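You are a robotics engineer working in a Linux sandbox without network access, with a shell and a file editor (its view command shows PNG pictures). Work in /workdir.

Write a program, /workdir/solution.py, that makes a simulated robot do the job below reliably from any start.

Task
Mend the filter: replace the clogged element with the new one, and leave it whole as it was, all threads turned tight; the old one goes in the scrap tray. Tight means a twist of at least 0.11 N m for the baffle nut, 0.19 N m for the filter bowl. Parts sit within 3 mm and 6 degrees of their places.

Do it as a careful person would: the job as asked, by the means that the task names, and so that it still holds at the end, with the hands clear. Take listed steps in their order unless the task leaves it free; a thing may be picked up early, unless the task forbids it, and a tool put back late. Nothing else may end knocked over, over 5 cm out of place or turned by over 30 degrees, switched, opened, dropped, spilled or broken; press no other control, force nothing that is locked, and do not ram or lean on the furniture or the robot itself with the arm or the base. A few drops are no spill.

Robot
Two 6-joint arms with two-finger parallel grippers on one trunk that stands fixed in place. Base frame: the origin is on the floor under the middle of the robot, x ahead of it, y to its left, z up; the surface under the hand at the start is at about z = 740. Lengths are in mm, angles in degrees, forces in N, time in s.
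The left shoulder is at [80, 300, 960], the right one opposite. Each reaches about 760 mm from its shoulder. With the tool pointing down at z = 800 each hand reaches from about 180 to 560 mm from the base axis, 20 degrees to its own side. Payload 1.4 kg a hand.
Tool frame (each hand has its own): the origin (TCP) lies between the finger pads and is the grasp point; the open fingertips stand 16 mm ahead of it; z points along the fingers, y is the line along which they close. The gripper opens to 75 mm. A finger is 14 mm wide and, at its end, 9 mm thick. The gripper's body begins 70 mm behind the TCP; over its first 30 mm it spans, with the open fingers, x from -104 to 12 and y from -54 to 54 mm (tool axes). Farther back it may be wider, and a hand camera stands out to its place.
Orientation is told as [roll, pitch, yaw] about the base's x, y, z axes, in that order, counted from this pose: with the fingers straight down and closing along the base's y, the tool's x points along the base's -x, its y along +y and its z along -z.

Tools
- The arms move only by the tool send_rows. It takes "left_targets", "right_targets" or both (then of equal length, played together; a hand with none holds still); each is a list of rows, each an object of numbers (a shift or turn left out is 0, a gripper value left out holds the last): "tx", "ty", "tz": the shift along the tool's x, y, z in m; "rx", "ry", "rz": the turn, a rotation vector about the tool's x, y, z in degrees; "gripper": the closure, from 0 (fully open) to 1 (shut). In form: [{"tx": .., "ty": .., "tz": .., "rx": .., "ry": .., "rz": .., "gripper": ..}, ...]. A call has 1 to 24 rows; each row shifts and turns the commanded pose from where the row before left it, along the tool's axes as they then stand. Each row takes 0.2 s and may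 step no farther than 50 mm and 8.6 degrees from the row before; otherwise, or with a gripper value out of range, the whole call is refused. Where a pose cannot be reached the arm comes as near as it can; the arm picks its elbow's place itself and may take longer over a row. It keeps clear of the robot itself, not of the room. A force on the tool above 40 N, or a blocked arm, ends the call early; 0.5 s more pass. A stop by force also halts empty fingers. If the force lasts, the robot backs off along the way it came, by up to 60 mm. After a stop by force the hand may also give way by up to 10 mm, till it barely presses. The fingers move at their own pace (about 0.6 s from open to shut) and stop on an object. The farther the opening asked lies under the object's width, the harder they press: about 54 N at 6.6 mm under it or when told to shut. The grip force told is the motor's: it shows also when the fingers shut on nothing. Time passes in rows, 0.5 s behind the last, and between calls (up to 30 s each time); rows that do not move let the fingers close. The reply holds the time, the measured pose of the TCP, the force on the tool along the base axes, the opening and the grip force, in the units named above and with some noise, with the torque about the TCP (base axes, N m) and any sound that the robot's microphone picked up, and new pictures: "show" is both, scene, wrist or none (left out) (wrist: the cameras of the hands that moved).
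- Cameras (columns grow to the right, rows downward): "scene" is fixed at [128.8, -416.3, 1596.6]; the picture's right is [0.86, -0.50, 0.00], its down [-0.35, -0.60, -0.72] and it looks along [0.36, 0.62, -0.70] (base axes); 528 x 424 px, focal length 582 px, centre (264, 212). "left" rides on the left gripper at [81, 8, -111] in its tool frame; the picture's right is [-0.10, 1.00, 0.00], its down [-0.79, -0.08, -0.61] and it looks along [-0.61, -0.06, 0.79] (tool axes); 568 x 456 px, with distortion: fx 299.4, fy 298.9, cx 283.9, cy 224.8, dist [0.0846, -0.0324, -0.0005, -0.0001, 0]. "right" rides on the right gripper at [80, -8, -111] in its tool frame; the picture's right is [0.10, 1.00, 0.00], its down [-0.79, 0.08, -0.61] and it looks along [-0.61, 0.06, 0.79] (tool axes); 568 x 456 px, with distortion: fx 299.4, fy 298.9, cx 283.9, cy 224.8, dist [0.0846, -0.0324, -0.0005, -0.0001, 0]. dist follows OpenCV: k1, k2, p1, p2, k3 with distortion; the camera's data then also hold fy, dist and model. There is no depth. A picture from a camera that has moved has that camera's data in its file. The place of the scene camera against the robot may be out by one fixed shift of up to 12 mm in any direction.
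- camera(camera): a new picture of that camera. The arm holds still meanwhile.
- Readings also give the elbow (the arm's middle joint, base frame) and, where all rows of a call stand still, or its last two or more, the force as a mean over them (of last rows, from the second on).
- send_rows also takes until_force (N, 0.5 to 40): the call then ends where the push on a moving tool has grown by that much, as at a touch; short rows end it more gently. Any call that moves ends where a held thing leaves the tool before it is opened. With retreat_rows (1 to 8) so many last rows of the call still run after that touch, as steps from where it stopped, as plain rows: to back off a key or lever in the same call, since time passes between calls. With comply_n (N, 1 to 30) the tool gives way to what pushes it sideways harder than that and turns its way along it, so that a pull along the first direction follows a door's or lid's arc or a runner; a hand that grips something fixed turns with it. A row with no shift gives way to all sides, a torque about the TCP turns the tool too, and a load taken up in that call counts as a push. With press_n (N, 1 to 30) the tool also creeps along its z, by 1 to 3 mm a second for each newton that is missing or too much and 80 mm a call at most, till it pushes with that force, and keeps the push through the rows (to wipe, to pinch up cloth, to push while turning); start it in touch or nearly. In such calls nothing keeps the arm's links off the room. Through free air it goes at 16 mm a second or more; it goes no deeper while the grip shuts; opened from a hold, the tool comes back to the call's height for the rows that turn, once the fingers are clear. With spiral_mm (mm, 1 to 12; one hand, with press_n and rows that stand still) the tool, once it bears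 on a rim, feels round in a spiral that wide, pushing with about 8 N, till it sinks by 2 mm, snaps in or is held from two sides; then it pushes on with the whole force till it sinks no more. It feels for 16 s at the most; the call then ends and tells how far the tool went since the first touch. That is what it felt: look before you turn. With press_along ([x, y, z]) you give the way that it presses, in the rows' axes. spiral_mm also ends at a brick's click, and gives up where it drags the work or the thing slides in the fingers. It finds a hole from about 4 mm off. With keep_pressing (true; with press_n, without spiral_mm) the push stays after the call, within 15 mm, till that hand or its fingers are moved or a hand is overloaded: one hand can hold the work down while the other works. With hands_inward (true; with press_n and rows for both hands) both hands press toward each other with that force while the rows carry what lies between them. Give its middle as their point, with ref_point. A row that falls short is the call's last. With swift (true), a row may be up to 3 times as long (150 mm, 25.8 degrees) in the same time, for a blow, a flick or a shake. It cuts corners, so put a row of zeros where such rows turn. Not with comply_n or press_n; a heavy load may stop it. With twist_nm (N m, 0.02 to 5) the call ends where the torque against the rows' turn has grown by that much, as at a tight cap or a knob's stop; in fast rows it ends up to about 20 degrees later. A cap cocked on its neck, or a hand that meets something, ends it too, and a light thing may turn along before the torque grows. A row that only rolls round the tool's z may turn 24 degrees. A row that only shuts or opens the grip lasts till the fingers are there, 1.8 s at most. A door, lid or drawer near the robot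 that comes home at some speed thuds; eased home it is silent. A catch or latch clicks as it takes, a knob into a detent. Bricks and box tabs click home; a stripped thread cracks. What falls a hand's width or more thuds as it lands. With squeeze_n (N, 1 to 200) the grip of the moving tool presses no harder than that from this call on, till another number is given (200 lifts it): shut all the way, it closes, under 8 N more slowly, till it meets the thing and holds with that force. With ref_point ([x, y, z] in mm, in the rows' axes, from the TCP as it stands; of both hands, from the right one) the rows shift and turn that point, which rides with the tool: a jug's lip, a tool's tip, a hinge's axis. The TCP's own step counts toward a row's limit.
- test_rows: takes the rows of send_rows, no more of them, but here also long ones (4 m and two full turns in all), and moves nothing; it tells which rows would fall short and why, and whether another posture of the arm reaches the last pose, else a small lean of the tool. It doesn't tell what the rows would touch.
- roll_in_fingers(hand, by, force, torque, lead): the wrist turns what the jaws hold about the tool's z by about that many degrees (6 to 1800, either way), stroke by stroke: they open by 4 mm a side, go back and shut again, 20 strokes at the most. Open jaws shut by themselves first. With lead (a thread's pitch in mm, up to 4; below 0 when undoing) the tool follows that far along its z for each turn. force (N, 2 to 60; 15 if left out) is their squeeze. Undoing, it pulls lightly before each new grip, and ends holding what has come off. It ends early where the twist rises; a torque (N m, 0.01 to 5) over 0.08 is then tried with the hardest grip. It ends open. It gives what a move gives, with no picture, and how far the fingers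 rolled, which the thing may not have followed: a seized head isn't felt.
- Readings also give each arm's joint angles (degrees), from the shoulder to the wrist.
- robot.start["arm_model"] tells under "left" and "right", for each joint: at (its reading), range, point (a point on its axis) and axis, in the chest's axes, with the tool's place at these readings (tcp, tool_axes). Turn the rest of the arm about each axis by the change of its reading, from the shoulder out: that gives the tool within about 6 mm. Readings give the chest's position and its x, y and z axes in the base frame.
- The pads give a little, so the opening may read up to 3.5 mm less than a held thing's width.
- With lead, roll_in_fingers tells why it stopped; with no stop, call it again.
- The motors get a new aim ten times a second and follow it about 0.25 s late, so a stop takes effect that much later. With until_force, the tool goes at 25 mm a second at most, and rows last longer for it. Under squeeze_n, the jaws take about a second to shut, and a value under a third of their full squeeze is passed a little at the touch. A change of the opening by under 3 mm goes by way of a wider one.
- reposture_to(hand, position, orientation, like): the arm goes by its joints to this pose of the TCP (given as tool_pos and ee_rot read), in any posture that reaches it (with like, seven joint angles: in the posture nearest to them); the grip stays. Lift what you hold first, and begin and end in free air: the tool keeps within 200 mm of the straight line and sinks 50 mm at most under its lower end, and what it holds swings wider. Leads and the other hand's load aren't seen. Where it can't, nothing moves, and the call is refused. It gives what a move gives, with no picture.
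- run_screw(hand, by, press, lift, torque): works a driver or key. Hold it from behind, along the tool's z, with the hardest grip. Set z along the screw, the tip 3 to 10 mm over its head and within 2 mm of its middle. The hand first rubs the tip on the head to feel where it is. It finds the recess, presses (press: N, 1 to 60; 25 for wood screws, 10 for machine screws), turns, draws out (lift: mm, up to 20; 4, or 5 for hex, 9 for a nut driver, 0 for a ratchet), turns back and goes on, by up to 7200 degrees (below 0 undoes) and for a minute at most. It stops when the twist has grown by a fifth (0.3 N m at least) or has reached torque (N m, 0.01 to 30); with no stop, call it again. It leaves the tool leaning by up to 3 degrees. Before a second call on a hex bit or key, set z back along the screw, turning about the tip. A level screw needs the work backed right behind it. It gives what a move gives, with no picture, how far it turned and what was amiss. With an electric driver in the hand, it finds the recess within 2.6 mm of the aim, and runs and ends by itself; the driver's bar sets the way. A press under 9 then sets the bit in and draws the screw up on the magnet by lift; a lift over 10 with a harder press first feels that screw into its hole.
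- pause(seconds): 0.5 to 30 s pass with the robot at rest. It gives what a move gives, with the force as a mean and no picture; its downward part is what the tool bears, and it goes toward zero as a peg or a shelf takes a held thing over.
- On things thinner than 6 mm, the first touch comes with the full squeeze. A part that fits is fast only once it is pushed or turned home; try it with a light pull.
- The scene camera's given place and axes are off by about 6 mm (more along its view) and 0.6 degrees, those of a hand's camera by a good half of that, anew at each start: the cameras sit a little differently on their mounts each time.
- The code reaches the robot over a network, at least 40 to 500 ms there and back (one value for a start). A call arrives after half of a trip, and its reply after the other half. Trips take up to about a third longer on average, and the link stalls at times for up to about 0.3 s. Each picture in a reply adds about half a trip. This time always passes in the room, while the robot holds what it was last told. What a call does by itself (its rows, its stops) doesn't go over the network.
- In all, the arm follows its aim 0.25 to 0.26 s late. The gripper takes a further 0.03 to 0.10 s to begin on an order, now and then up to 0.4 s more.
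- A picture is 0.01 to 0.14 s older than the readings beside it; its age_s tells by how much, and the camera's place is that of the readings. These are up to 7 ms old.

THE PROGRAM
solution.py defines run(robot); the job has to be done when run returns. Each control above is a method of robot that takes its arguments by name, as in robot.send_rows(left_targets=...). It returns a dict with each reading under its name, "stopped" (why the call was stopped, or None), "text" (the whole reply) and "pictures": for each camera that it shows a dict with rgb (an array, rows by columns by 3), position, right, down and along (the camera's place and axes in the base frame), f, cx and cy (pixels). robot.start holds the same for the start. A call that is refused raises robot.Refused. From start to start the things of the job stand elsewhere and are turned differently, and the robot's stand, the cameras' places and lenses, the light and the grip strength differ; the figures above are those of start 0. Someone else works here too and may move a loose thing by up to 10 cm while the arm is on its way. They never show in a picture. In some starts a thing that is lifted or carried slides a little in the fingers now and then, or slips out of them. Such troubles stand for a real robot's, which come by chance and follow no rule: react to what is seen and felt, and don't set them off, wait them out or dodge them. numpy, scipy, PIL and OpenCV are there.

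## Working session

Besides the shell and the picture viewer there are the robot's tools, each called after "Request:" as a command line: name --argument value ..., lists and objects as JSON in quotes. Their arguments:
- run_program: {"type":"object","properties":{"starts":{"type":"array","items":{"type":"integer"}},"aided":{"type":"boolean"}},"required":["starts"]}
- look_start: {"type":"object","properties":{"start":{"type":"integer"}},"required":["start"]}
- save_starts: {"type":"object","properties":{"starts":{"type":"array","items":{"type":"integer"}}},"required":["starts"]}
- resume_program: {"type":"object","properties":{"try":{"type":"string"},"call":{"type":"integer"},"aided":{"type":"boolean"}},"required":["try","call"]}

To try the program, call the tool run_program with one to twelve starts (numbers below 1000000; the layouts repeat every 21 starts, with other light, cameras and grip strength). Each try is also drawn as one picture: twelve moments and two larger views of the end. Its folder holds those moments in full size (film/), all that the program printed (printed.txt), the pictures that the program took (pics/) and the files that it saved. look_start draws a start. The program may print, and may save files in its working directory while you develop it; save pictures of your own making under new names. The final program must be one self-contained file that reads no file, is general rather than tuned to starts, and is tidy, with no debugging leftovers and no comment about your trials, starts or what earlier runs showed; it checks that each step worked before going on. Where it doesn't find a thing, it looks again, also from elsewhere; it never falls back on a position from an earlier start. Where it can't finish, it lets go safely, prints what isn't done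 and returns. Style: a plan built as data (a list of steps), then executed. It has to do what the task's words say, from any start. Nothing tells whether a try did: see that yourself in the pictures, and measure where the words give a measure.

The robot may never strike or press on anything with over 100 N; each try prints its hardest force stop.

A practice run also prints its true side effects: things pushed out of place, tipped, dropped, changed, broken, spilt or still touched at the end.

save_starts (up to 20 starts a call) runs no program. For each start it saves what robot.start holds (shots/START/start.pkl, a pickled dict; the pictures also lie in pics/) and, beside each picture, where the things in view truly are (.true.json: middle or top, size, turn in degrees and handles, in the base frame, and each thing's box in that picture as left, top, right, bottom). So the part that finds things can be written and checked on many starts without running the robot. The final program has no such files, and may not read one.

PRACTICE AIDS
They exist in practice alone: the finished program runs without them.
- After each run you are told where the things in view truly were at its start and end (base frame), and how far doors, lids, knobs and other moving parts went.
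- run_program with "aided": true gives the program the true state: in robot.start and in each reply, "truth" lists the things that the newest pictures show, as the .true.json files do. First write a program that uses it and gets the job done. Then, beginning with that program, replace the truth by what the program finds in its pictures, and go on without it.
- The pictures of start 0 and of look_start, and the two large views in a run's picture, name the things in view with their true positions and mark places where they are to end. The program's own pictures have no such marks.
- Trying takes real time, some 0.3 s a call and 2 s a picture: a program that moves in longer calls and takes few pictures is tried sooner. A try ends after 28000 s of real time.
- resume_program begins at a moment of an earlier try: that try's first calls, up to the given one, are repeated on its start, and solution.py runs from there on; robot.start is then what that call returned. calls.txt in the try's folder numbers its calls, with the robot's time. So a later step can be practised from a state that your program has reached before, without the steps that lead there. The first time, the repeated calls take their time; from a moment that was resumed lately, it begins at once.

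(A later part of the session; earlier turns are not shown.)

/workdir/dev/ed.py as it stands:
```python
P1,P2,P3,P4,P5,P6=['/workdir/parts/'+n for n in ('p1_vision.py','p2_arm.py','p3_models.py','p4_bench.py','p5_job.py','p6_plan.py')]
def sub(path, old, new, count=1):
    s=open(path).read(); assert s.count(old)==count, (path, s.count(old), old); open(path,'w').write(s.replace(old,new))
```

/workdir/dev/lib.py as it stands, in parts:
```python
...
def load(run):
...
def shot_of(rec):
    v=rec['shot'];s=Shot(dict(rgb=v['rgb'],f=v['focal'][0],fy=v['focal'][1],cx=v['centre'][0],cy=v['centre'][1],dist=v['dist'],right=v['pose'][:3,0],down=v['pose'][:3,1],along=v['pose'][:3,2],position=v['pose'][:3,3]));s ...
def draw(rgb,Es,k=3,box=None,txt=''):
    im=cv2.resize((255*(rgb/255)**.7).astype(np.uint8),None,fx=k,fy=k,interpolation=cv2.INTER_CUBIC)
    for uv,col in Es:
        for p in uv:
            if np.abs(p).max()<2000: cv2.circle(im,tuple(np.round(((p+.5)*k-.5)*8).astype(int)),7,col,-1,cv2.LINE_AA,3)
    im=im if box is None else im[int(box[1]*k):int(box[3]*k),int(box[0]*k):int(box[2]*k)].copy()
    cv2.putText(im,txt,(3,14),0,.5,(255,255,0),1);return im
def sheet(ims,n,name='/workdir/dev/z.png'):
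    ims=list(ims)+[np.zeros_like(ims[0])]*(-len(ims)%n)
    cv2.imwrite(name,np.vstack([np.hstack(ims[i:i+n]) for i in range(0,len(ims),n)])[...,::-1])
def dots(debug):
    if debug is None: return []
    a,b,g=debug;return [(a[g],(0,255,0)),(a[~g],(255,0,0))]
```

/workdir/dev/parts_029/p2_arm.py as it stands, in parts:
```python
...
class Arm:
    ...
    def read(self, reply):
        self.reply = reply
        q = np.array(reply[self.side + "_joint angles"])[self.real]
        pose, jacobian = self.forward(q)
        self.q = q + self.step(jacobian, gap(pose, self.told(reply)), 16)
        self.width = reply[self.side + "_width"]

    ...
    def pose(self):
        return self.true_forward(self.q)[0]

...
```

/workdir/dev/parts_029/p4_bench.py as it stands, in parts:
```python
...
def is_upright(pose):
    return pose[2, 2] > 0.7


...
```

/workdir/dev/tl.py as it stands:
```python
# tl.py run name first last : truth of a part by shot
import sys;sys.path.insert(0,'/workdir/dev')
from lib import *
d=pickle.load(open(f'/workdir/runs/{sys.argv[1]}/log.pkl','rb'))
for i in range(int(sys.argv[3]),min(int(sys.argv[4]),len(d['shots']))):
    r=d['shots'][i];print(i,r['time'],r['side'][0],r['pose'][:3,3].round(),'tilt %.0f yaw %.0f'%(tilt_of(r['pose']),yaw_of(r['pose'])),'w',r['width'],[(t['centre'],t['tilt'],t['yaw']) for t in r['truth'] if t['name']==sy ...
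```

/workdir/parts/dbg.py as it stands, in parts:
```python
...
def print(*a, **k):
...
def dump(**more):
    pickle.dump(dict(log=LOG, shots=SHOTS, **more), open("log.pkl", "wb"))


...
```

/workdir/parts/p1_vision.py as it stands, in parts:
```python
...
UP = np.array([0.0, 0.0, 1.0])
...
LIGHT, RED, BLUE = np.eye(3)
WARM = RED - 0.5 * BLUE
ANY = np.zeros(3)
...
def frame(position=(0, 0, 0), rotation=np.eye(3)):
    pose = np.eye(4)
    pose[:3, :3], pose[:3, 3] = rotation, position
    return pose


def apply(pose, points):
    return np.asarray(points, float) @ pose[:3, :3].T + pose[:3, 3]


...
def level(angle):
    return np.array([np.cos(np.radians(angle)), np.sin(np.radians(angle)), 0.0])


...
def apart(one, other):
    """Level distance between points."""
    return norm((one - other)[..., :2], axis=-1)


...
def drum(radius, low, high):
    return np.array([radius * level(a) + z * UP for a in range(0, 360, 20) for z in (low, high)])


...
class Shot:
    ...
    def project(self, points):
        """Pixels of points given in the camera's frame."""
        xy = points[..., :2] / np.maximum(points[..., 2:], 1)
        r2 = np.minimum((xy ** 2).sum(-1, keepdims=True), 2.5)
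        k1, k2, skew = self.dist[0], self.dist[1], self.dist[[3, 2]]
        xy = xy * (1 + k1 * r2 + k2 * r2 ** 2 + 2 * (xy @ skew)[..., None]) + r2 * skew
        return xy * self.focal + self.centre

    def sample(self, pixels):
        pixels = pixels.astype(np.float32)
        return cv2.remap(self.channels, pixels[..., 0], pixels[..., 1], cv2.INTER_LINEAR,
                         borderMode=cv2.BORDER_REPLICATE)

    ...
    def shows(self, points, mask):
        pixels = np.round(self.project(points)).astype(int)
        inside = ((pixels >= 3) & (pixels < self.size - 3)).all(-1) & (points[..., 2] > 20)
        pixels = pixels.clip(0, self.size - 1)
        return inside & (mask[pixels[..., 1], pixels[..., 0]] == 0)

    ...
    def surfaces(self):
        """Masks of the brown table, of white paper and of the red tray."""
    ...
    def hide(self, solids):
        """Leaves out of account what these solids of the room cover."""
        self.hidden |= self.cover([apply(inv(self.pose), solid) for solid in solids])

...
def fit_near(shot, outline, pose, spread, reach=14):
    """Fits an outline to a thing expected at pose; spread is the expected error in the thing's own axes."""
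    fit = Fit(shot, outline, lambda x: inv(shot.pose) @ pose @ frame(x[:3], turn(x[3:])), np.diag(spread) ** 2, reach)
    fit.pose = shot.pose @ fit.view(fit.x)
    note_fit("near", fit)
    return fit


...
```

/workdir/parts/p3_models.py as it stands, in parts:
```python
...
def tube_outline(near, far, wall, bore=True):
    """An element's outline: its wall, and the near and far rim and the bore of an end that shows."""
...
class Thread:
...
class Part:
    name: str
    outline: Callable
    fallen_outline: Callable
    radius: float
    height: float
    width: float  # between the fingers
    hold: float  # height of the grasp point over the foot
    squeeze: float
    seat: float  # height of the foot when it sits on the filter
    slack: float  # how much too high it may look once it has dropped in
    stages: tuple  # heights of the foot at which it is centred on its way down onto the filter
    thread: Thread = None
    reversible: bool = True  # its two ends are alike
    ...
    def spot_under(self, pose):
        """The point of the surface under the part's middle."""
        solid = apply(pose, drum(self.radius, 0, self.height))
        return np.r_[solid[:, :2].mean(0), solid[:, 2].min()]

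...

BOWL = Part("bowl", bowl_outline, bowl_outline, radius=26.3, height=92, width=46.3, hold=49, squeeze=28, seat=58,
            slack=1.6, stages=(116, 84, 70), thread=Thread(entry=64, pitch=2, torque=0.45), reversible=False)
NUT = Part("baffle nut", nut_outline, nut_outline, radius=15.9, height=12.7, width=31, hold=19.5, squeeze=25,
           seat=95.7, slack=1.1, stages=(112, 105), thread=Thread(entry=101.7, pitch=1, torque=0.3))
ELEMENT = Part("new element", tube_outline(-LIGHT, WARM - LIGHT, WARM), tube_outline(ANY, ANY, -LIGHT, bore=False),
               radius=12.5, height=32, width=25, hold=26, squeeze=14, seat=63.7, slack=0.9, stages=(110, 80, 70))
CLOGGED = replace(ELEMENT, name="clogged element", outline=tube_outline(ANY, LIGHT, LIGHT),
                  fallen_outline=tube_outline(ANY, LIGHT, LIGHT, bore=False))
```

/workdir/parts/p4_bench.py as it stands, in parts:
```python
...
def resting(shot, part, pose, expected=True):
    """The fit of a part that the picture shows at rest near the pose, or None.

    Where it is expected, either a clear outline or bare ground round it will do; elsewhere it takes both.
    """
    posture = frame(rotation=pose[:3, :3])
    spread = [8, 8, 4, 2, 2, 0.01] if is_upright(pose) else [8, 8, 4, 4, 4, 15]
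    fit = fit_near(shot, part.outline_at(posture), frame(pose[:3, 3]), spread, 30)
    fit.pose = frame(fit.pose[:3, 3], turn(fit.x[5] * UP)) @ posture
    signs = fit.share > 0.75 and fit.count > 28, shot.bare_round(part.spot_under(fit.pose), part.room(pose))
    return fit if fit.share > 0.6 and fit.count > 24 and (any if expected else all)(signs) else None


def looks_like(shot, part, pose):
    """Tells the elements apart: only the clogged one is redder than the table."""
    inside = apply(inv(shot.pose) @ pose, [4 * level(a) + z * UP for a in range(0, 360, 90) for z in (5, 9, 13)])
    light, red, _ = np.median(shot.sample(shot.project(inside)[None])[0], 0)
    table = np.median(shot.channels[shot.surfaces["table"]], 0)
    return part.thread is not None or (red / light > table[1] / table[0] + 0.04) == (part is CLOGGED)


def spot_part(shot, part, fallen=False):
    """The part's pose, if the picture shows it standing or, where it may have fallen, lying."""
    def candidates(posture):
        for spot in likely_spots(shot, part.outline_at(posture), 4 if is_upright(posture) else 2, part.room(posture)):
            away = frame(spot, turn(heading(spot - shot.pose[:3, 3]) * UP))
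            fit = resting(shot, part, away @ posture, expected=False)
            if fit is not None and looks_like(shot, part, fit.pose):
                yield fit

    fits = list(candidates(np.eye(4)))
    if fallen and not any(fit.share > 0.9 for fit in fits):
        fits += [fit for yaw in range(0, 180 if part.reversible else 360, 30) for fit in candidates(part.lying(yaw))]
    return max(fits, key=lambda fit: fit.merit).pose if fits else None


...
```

View /workdir/dev/z.png

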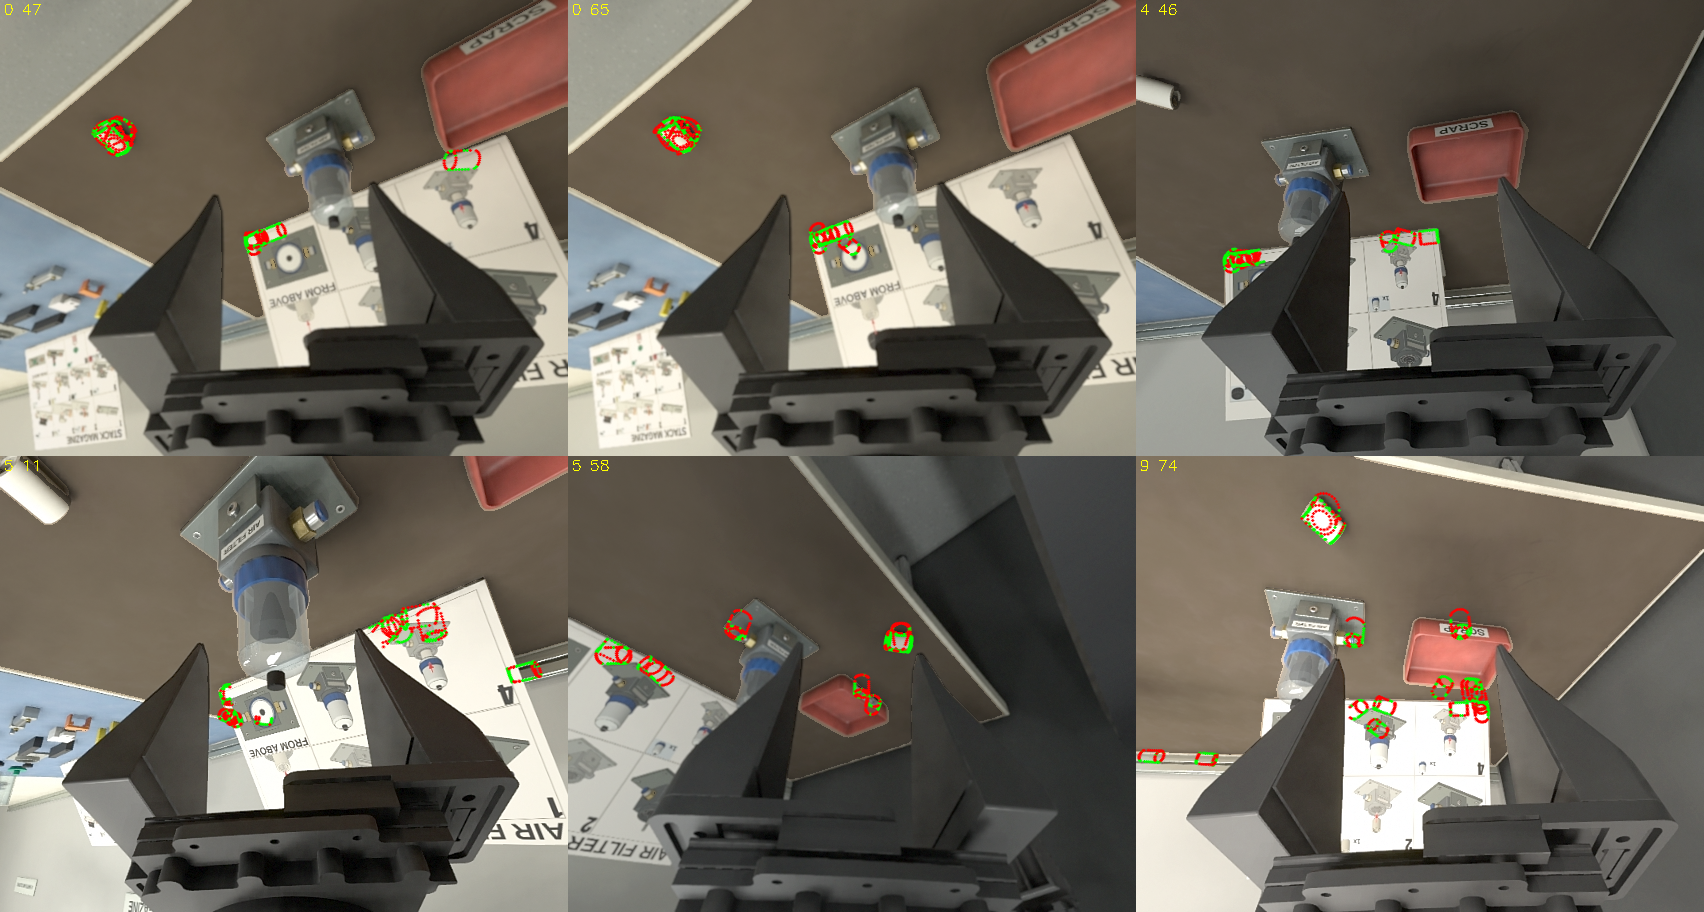

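```bash
cd /workdir; sed -i 's/fit.share > 0.75 and fit.count > 28/fit.share > 0.75 and fit.count > 26/' parts/p4_bench.py; cat > dev/reg.py <<'E'
import sys;sys.path.insert(0,'/workdir/dev')
from lib import *
import lib,time
lib.note_fit=lambda *a:None
stat={};bad=[]
for run in sorted(glob.glob('/workdir/runs/'+sys.argv[1]+'/log.pkl')):
    run=run.split('/')[-2];d=load(run)
    for i,r in enumerate(d['shots']):
        if r['pose'][2,3]<950 or i<2: continue
        T={t['name']:t for t in r['truth'] or [] if 'centre' in t}
        s=shot_of(r);F=[f for f in r['fits'] if f[0]=='locate']
        if not F: continue
        s.hide([apply(s.pose@F[0][1],drum(32,0,160))])
        for name,part in (('element',ELEMENT),('baffle nut',NUT),('filter bowl',BOWL),('clogged element',CLOGGED)):
            t=T.get(name)
            there=t is not None and t['foot_top_z'][0]<748 and s.shows(apply(inv(s.pose),part.solid+np.r_[t['centre'][:2],740]),s.hidden).all()
            p=spot_part(s,part,len(sys.argv)>2)
            if p is not None and (t is None or apart(part.spot_under(p),np.array(t['centre']))>20 or is_upright(p)!=(t['tilt']<45 or t['tilt']>135)): k='false'
            elif there: k='miss' if p is None else 'ok'
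            else: continue
            stat[name,k]=stat.get((name,k),0)+1
            if k!='ok': bad.append((run,i,name,k))
print(sorted(stat.items()));print(bad)
E
python3 dev/reg.py '028*' > /tmp/r1.txt & python3 dev/reg.py '028_start1*' f > /tmp/r2.txt; wait; cat /tmp/r1.txt /tmp/r2.txt
```

```text
[(('baffle nut', 'false'), 13), (('baffle nut', 'ok'), 42), (('clogged element', 'miss'), 14), (('clogged element', 'ok'), 27), (('element', 'false'), 8), (('element', 'ok'), 65), (('filter bowl', 'false'), 2), (('filter bowl', 'miss'), 4), (('filter bowl', 'ok'), 29)]
[('028_start15', 3, 'element', 'false'), ('028_start15', 3, 'baffle nut', 'false'), ('028_start15', 55, 'clogged element', 'miss'), ('028_start15', 76, 'clogged element', 'miss'), ('028_start15', 227, 'filter bowl', 'miss'), ('028_start15', 227, 'clogged element', 'miss'), ('028_start15', 230, 'filter bowl', 'miss'), ('028_start15', 230, 'clogged element', 'miss'), ('028_start15', 231, 'baffle nut', 'false'), ('028_start15', 233, 'baffle nut', 'false'), ('028_start15', 233, 'filter bowl', 'miss'), ('028_start15', 233, 'clogged element', 'miss'), ('028_start15', 234, 'filter bowl', 'miss'), ('028_start16', 69, 'clogged element', 'miss'), ('028_start17', 50, 'filter bowl', 'false'), ('028_start18', 6, 'element', 'false'), ('028_start19', 35, 'clogged element', 'miss'), ('028_start20', 3, 'element', 'false'), ('028_start20', 35, 'clogged element', 'miss'), ('028_start20', 50, 'clogged element', 'miss'), ('028_start21', 38, 'element', 'false'), ('028_start21', 38, 'filter bowl', 'false'), ('028_start21', 39, 'clogged element', 'miss'), ('028_start21', 40, 'baffle nut', 'false'), ('028_start21', 41, 'baffle nut', 'false'), ('028_start21', 57, 'clogged element', 'miss'), ('028_start21', 59, 'baffle nut', 'false'),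 ('028_start25', 4, 'baffle nut', 'false'), ('028_start26', 3, 'element', 'false'), ('028_start26', 3, 'baffle nut', 'false'), ('028_start26', 4, 'baffle nut', 'false'), ('028_start26', 5, 'baffle nut', 'false'), ('028_start26', 35, 'element', 'false'), ('028_start26', 35, 'baffle nut', 'false'), ('028_start26', 52, 'clogged element', 'miss'), ('028_start6', 6, 'baffle nut', 'false'), ('028_start6', 8, 'element', 'false'), ('028_start8', 5, 'element', 'false'), ('028_start8', 36, 'baffle nut', 'false'), ('028_start8', 36, 'clogged element', 'miss'), ('028_start8', 68, 'clogged element', 'miss')]
[(('baffle nut', 'false'), 25), (('baffle nut', 'ok'), 15), (('clogged element', 'false'), 13), (('clogged element', 'ok'), 4), (('element', 'false'), 2), (('element', 'ok'), 22), (('filter bowl', 'false'), 4), (('filter bowl', 'miss'), 1), (('filter bowl', 'ok'), 15)]
[('028_start12', 4, 'baffle nut', 'false'), ('028_start12', 6, 'baffle nut', 'false'), ('028_start12', 70, 'baffle nut', 'false'), ('028_start12', 70, 'clogged element', 'false'), ('028_start15', 3, 'element', 'false'), ('028_start15', 3, 'baffle nut', 'false'), ('028_start15', 4, 'baffle nut', 'false'), ('028_start15', 28, 'baffle nut', 'false'), ('028_start15', 29, 'baffle nut', 'false'), ('028_start15', 55, 'clogged element', 'false'), ('028_start15', 76, 'baffle nut', 'false'), ('028_start15', 76, 'clogged element', 'false'), ('028_start15', 225, 'baffle nut', 'false'), ('028_start15', 227, 'filter bowl', 'false'), ('028_start15', 227, 'clogged element', 'false'), ('028_start15', 228, 'baffle nut', 'false'), ('028_start15', 229, 'baffle nut', 'false'), ('028_start15', 229, 'clogged element', 'false'), ('028_start15', 230, 'baffle nut', 'false'), ('028_start15', 230, 'filter bowl', 'false'), ('028_start15', 230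, 'clogged element', 'false'), ('028_start15', 231, 'baffle nut', 'false'), ('028_start15', 231, 'clogged element', 'false'), ('028_start15', 232, 'baffle nut', 'false'), ('028_start15', 233, 'baffle nut', 'false'), ('028_start15', 233, 'filter bowl', 'miss'), ('028_start15', 233, 'clogged element', 'false'), ('028_start15', 234, 'baffle nut', 'false'), ('028_start15', 234, 'filter bowl', 'false'), ('028_start15', 234, 'clogged element', 'false'), ('028_start16', 3, 'baffle nut', 'false'), ('028_start16', 5, 'baffle nut', 'false'), ('028_start16', 35, 'clogged element', 'false'), ('028_start16', 69, 'baffle nut', 'false'), ('028_start16', 69, 'clogged element', 'false'), ('028_start17', 3, 'baffle nut', 'false'), ('028_start17', 50, 'filter bowl', 'false'), ('028_start17', 69, 'baffle nut', 'false'), ('028_start18', 4, 'baffle nut', 'false'), ('028_start18', 6, 'element', 'false'), ('028_start18', 6, 'baffle nut', 'false'), ('028_start19', 3, 'baffle nut', 'false'), ('028_start19', 5, 'baffle nut', 'false'), ('028_start19', 35, 'clogged element', 'false'), ('028_start19', 69, 'clogged element', 'false')]
```

```bash
cd /workdir; cat > dev/t2.py <<'E'
import sys;sys.path.insert(0,'/workdir/dev')
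from lib import *
import lib,time
fallen=len(sys.argv)>2
L=[b for b in eval(open(sys.argv[1]).read().split('\n')[1]) if b[3]=='false'];L=L[::max(1,len(L)//20)][:24]
P={'element':ELEMENT,'baffle nut':NUT,'filter bowl':BOWL,'clogged element':CLOGGED}
ims=[];D={}
for run,i,name,_ in L:
    if run not in D: D={run:load(run)}
    r=D[run]['shots'][i];F=[];lib.note_fit=lambda n,f:F.append(f)
    s=shot_of(r);s.hide([apply(s.pose@[f for f in r['fits'] if f[0]=='locate'][0][1],drum(32,0,160))])
    p=spot_part(s,P[name],fallen);f=next(f for f in F if f.pose is p)
    u=np.clip(f.debug[0].mean(0),70,s.size-70).round()
    ims.append(draw(s.rgb,dots(f.debug),2,(u[0]-70,u[1]-70,u[0]+70,u[1]+70),f"{run[9:]} {i} {name[:7]} {f.share:.2f} {f.count} {p[:2,3].round()} {'U' if is_upright(p) else 'L'}"))
sheet(ims,6)
E
python3 dev/t2.py /tmp/r1.txt; cp dev/z.png dev/y.png; python3 dev/t2.py /tmp/r2.txt f
```

```text
(no output)
```

View /workdir/dev/y.png

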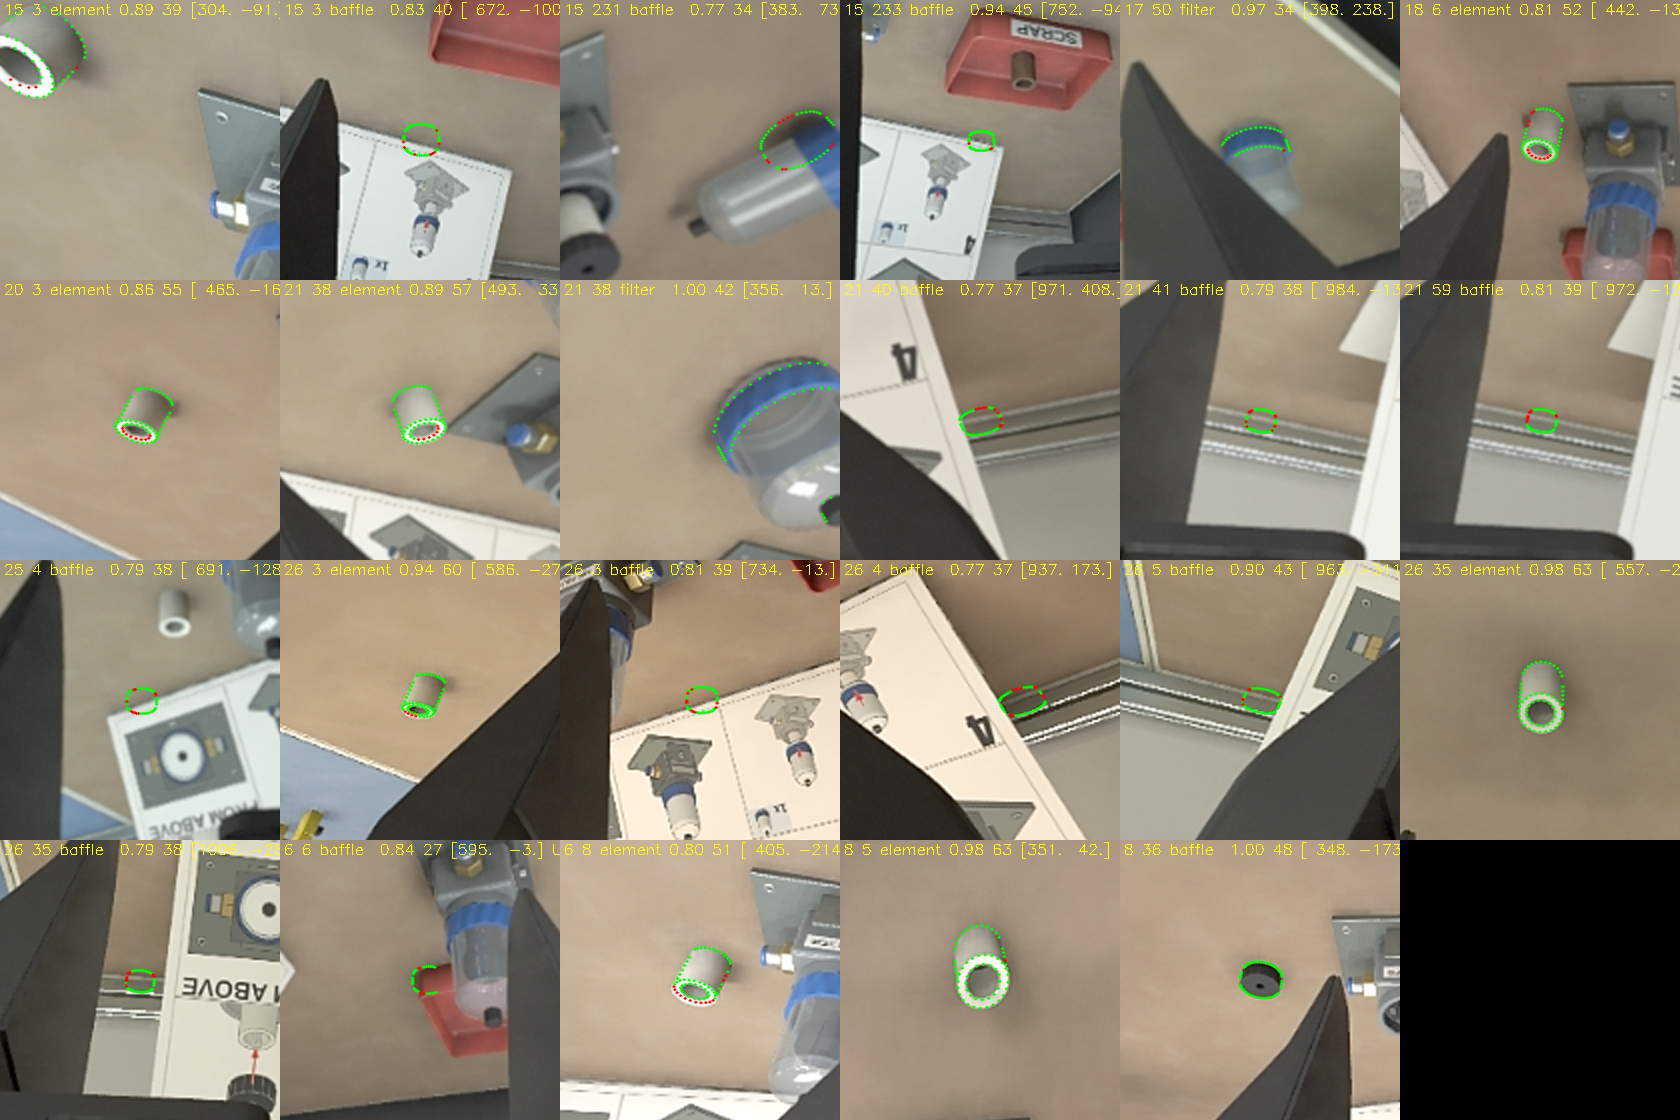

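View /workdir/dev/z.png

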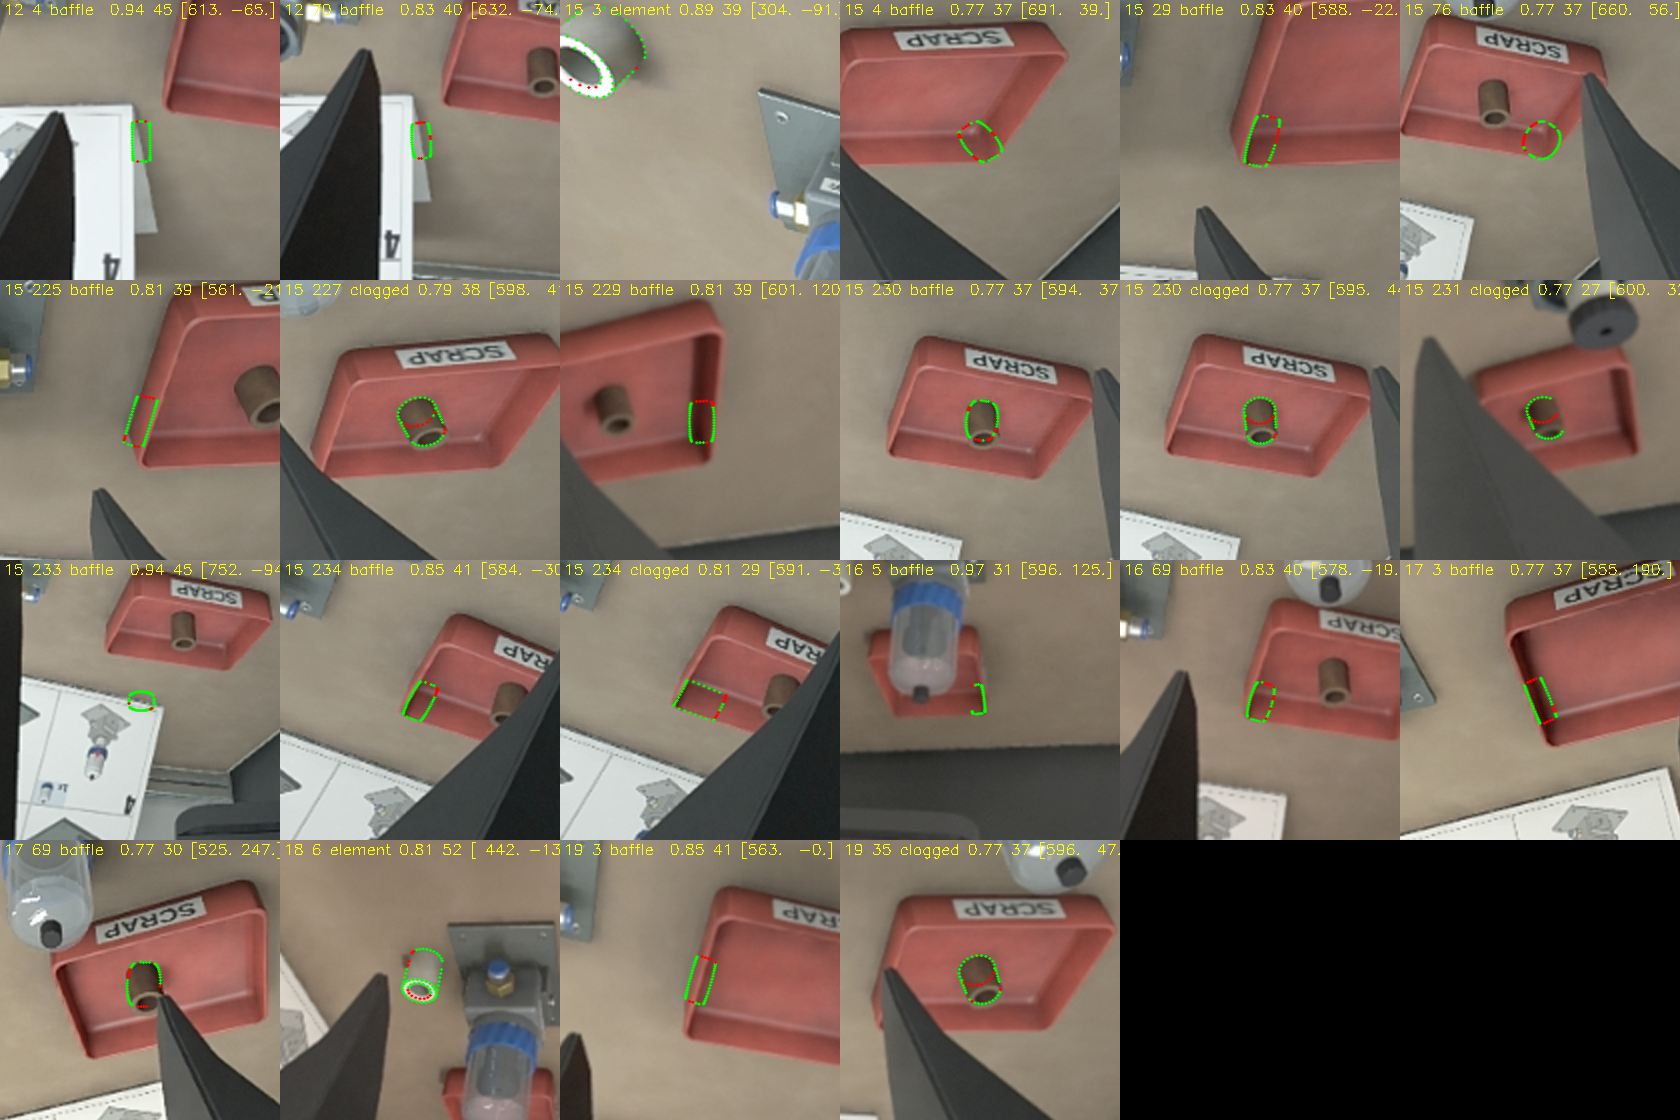

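```bash
cd /workdir; cat > dev/t2.py <<'E'
import sys;sys.path.insert(0,'/workdir/dev')
from lib import *
import lib,time
lib.note_fit=lambda *a:None
def tone(shot,part,pose):
    inside = apply(inv(shot.pose) @ pose, [0.4*part.radius * level(a) + z*part.height * UP for a in range(0, 360, 90) for z in (.2,.3,.4)])
    light, red, blue = np.median(shot.sample(shot.project(inside)[None])[0], 0)
    table = np.median(shot.channels[shot.surfaces["table"]], 0)
    return light/table[0], red/light-table[1]/table[0], blue/light-table[2]/table[0]
S={}
def hook(shot,part,pose):
    t=T.get(NAME[part])
    ok=t is not None and apart(part.spot_under(pose),np.array(t['centre']))<22
    if ok or (part in (NUT,CLOGGED) and t is not None): S.setdefault((part.name,ok),[]).append(tone(shot,part,pose))
    return True
lib.looks_like=hook
NAME={ELEMENT:'element',NUT:'baffle nut',CLOGGED:'clogged element'}
for run in sorted(glob.glob('/workdir/runs/'+sys.argv[1]+'/log.pkl')):
    run=run.split('/')[-2];d=load(run)
    for i,r in enumerate(d['shots'][:120]):
        if r['pose'][2,3]<950 or i<2 or (run[:3]=='029' and i%5): continue
        T={t['name']:t for t in r['truth'] or [] if 'centre' in t}
        s=shot_of(r);F=[f for f in r['fits'] if f[0]=='locate']
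        if not F: continue
        s.hide([apply(s.pose@F[0][1],drum(32,0,160))])
        for part in ([ELEMENT] if run[:3]=='029' else NAME): spot_part(s,part,i%3==0 or run[:3]=='029')
pickle.dump(S,open(sys.argv[2],'wb'))
E
python3 dev/t2.py '028_start1*' /tmp/a.pkl & (python3 dev/t2.py '028_start[268]*' /tmp/b.pkl; python3 dev/t2.py '029*' /tmp/c.pkl); wait
python3 - <<'E'
import pickle,numpy as np
np.set_printoptions(precision=2,suppress=True,linewidth=200)
S={}
for f in 'abc':
    for k,v in pickle.load(open(f'/tmp/{f}.pkl','rb')).items(): S.setdefault(k,[]).extend(v)
for k,v in sorted(S.items()):
    print(k,len(v));print(np.percentile(np.array(v),[0,3,10,50,90,97,100],axis=0).T)
E
```

```text
('baffle nut', np.False_) 43
[[ 0.15  0.16  0.17  0.47  0.96  1.08  1.11]
 [-0.41 -0.15 -0.12  0.85  1.76  1.79  1.86]
 [-0.9  -0.86 -0.83 -0.35  0.12  0.14  0.86]]
('baffle nut', np.True_) 44
[[ 0.33  0.34  0.35  0.48  0.53  0.53  0.54]
 [-0.2  -0.18 -0.18 -0.17 -0.16 -0.16 -0.16]
 [ 0.24  0.26  0.26  0.27  0.29  0.29  0.29]]
('clogged element', np.False_) 9
[[ 0.33  0.33  0.33  0.58  0.84  0.9   0.92]
 [-0.14 -0.12 -0.1   0.24  0.44  0.72  0.85]
 [-0.32 -0.3  -0.26 -0.19  0.08  0.11  0.12]]
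('clogged element', np.True_) 45
[[ 0.3   0.3   0.33  0.36  0.46  0.51  0.54]
 [ 0.23  0.24  0.26  0.31  0.35  0.39  0.39]
 [-0.26 -0.26 -0.25 -0.22 -0.17 -0.16 -0.16]]
('new element', np.True_) 139
[[ 0.68  0.82  0.94  1.38  2.    2.16  2.3 ]
 [-0.19 -0.18 -0.17 -0.14 -0.1  -0.09 -0.04]
 [ 0.04  0.1   0.1   0.16  0.22  0.29  0.3 ]]
```

```bash
cd /workdir; cat > /tmp/e.py <<'E'
exec(open('dev/ed.py').read())
s=open(P4).read();i=s.index('def looks_like');j=s.index('def spot_part')
s=s[:i]+'''def looks_like(shot, part, pose):
    """Whether what the picture shows at the pose is as light and as red as the part."""
    inside = drum(0.4 * part.radius, 0.2 * part.height, 0.4 * part.height)
    light, red, _ = np.median(shot.sample(shot.project(apply(inv(shot.pose) @ pose, inside))[None])[0], 0)
    table = np.median(shot.channels[shot.surfaces["table"]], 0)
    tone = light / table[0], red / (light + 1) - table[1] / table[0]
    return all(low < value < high for value, (low, high) in zip(tone, part.tone))


'''+s[j:]
open(P4,'w').write(s)
sub(P3,'''    fallen_outline: Callable
''','''    fallen_outline: Callable
    tone: tuple  # ranges of its lightness and its redness, against the table's
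''')
s=open(P3).read();i=s.index('BOWL = Part(')
open(P3,'w').write(s[:i]+'''BOWL = Part("bowl", bowl_outline, bowl_outline, tone=((0.2, 3), (-2, 0)),
            radius=26.3, height=92, width=46.3, hold=49, squeeze=28, seat=58, slack=1.6, stages=(116, 84, 70),
            thread=Thread(entry=64, pitch=2, torque=0.45), reversible=False)
NUT = Part("baffle nut", nut_outline, nut_outline, tone=((0.1, 0.72), (-0.3, -0.05)),
           radius=15.9, height=12.7, width=31, hold=19.5, squeeze=25, seat=95.7, slack=1.1, stages=(112, 105),
           thread=Thread(entry=101.7, pitch=1, torque=0.3))
ELEMENT = Part("new element", tube_outline(-LIGHT, WARM - LIGHT, WARM), tube_outline(ANY, ANY, -LIGHT, bore=False),
               tone=((0.55, 4), (-0.3, 0.04)),
               radius=12.5, height=32, width=25, hold=26, squeeze=14, seat=63.7, slack=0.9, stages=(110, 80, 70))
CLOGGED = replace(ELEMENT, name="clogged element", outline=tube_outline(ANY, ANY, LIGHT),
                  fallen_outline=tube_outline(ANY, LIGHT, LIGHT, bore=False), tone=((0.15, 0.85), (0.04, 0.43)))
''')
E
python3 /tmp/e.py
cat > dev/t.py <<'E'
import sys;sys.path.insert(0,'/workdir/dev')
from lib import *
import lib
lib.note_fit=lambda *a:None
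V=dict(old=(ANY,LIGHT,LIGHT),a=(ANY,ANY,LIGHT),b=(ANY,ANY,ANY),c=(-LIGHT,ANY,LIGHT),d=(ANY,ANY,LIGHT+RED))
R={k:[] for k in V};N={k:[] for k in V}
for run in sorted(glob.glob('/workdir/runs/02[68]*/log.pkl')):
    d=load(run.split('/')[-2])
    for i,r in enumerate(d['shots']):
        t=[t for t in r['truth'] or [] if t['name']=='clogged element' and 'centre' in t and t['centre'][2]<765 and t['tilt']<5]
        if not t or r['width']<40: continue
        s=shot_of(r);c=np.array(t[0]['centre'])-16*UP;dist=norm(c-s.pose[:3,3])
        if not s.shows(apply(inv(s.pose),CLOGGED.solid+c),s.hidden).all() or dist>480 or (dist>260 and r['pose'][2,3]<950): continue
        for k,m in V.items():
            (N if dist<260 else R)[k].append(fit_near(s,tube_outline(*m),frame(c),[8,8,4,2,2,.01],30).share)
for k in V: print(k,len(R[k]),np.percentile(R[k],[0,10,25,50]),len(N[k]),np.percentile(N[k],[0,10,25,50]))
E
python3 dev/t.py
```

```text
old 21 [0.62 0.84 0.88 0.91] 21 [0.61 0.7  0.77 0.8 ]
a 21 [0.94 0.94 0.97 0.98] 21 [0.64 0.81 0.83 0.86]
b 21 [0.94 0.94 0.97 0.98] 21 [0.62 0.81 0.83 0.86]
c 21 [0.94 0.95 0.97 0.97] 21 [0.7  0.8  0.82 0.84]
d 21 [0.94 0.94 0.97 0.98] 21 [0.64 0.81 0.83 0.88]
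```

```bash
cd /workdir; sed -i "s/if p is not None and (t is None or apart(part.spot_under(p),np.array(t\['centre'\]))>20/if p is not None and t is not None and (apart(part.spot_under(p),np.array(t['centre']))>35/" dev/reg.py; python3 dev/reg.py '028*' > /tmp/r1.txt & python3 dev/reg.py '028_start1*' f > /tmp/r2.txt; wait; cat /tmp/r1.txt /tmp/r2.txt; python3 dev/tl.py 028_start15 'filter bowl' 226 236
```

```text
[(('baffle nut', 'false'), 3), (('baffle nut', 'ok'), 42), (('clogged element', 'miss'), 1), (('clogged element', 'ok'), 40), (('element', 'false'), 3), (('element', 'ok'), 69), (('filter bowl', 'miss'), 4), (('filter bowl', 'ok'), 29)]
[('028_start15', 227, 'filter bowl', 'miss'), ('028_start15', 230, 'filter bowl', 'miss'), ('028_start15', 231, 'baffle nut', 'false'), ('028_start15', 233, 'filter bowl', 'miss'), ('028_start15', 234, 'filter bowl', 'miss'), ('028_start20', 3, 'element', 'false'), ('028_start21', 39, 'clogged element', 'miss'), ('028_start21', 40, 'baffle nut', 'false'), ('028_start26', 3, 'element', 'false'), ('028_start26', 4, 'baffle nut', 'false'), ('028_start6', 8, 'element', 'false')]
[(('baffle nut', 'false'), 1), (('baffle nut', 'ok'), 15), (('clogged element', 'ok'), 14), (('element', 'ok'), 23), (('filter bowl', 'false'), 3), (('filter bowl', 'miss'), 1), (('filter bowl', 'ok'), 15)]
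[('028_start15', 227, 'filter bowl', 'false'), ('028_start15', 230, 'filter bowl', 'false'), ('028_start15', 231, 'baffle nut', 'false'), ('028_start15', 233, 'filter bowl', 'miss'), ('028_start15', 234, 'filter bowl', 'false')]
226 1455.5 l [376.  -1. 990.] tilt 15 yaw -44 w 74.5 [([408.0, 83.0, 765.0], 94, 74.0)] 0.45
227 1459.8 l [265.  75. 992.] tilt 15 yaw -48 w 74.5 [([408.0, 83.0, 765.0], 94, 74.0)] 0.48
228 1467.0 r [ 241. -222.  991.] tilt 15 yaw 24 w 75.0 [([408.0, 83.0, 765.0], 94, 74.0)] 0.38
229 1471.2 r [ 464. -180.  987.] tilt 15 yaw 17 w 75.0 [([408.0, 83.0, 765.0], 94, 74.0)] 0.00
230 1478.1 l [359. 146. 987.] tilt 15 yaw -27 w 74.5 [([408.0, 83.0, 765.0], 94, 74.0)] 0.00
231 1484.3 r [ 350. -257.  986.] tilt 14 yaw 9 w 75.0 [([408.0, 83.0, 765.0], 94, 74.0)] 0.34
232 1491.0 l [464. 181. 990.] tilt 15 yaw -16 w 74.5 [([408.0, 83.0, 765.0], 94, 74.0)] 0.39
233 1495.2 l [240. 220. 994.] tilt 16 yaw -24 w 74.5 [([408.0, 83.0, 765.0], 94, 74.0)] 0.48
234 1499.2 l [346. 276. 986.] tilt 14 yaw -5 w 74.5 [([408.0, 83.0, 765.0], 94, 74.0)] 0.50
```

```bash
cd /workdir; cat > dev/t2.py <<'E'
import sys;sys.path.insert(0,'/workdir/dev')
from lib import *
import lib,time
ims=[];D={}
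for run,i,part in [('028_start15',k,BOWL) for k in (227,230,231,233,234)]+[('028_start15',231,NUT),('028_start21',40,NUT),('028_start26',4,NUT)]:
    if run not in D: D={run:load(run)}
    r=D[run]['shots'][i];F=[];lib.note_fit=lambda n,f:F.append(f)
    s=shot_of(r);s.hide([apply(s.pose@[f for f in r['fits'] if f[0]=='locate'][0][1],drum(32,0,160))])
    p=spot_part(s,part,True);f=next((f for f in F if f.pose is p),max(F,key=lambda f:f.merit))
    u=np.clip(f.debug[0].mean(0),70,s.size-70).round()
    print(run,i,None if p is None else (part.spot_under(p),p[:3,2]))
    ims.append(draw(s.rgb,dots(f.debug),3,(u[0]-70,u[1]-70,u[0]+70,u[1]+70),f"{run[9:]} {i} {f.share:.2f} {f.count} {p is not None}"))
sheet(ims,4)
E
python3 dev/t2.py
```

```text
028_start15 227 (array([357.51, 100.64, 737.76]), array([-0.9 ,  0.44,  0.  ]))
028_start15 230 (array([357.02,  99.8 , 733.44]), array([-0.89,  0.46,  0.  ]))
028_start15 231 (array([407.51,  73.93, 741.12]), array([ 0.89, -0.46,  0.  ]))
028_start15 233 None
028_start15 234 (array([361.26, 100.78, 733.73]), array([-0.89,  0.46,  0.  ]))
028_start15 231 (array([383.32,  73.48, 739.97]), array([0., 0., 1.]))
028_start21 40 (array([971.17, 407.61, 740.73]), array([0., 0., 1.]))
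028_start26 4 (array([937.23, 172.73, 741.53]), array([0., 0., 1.]))
```

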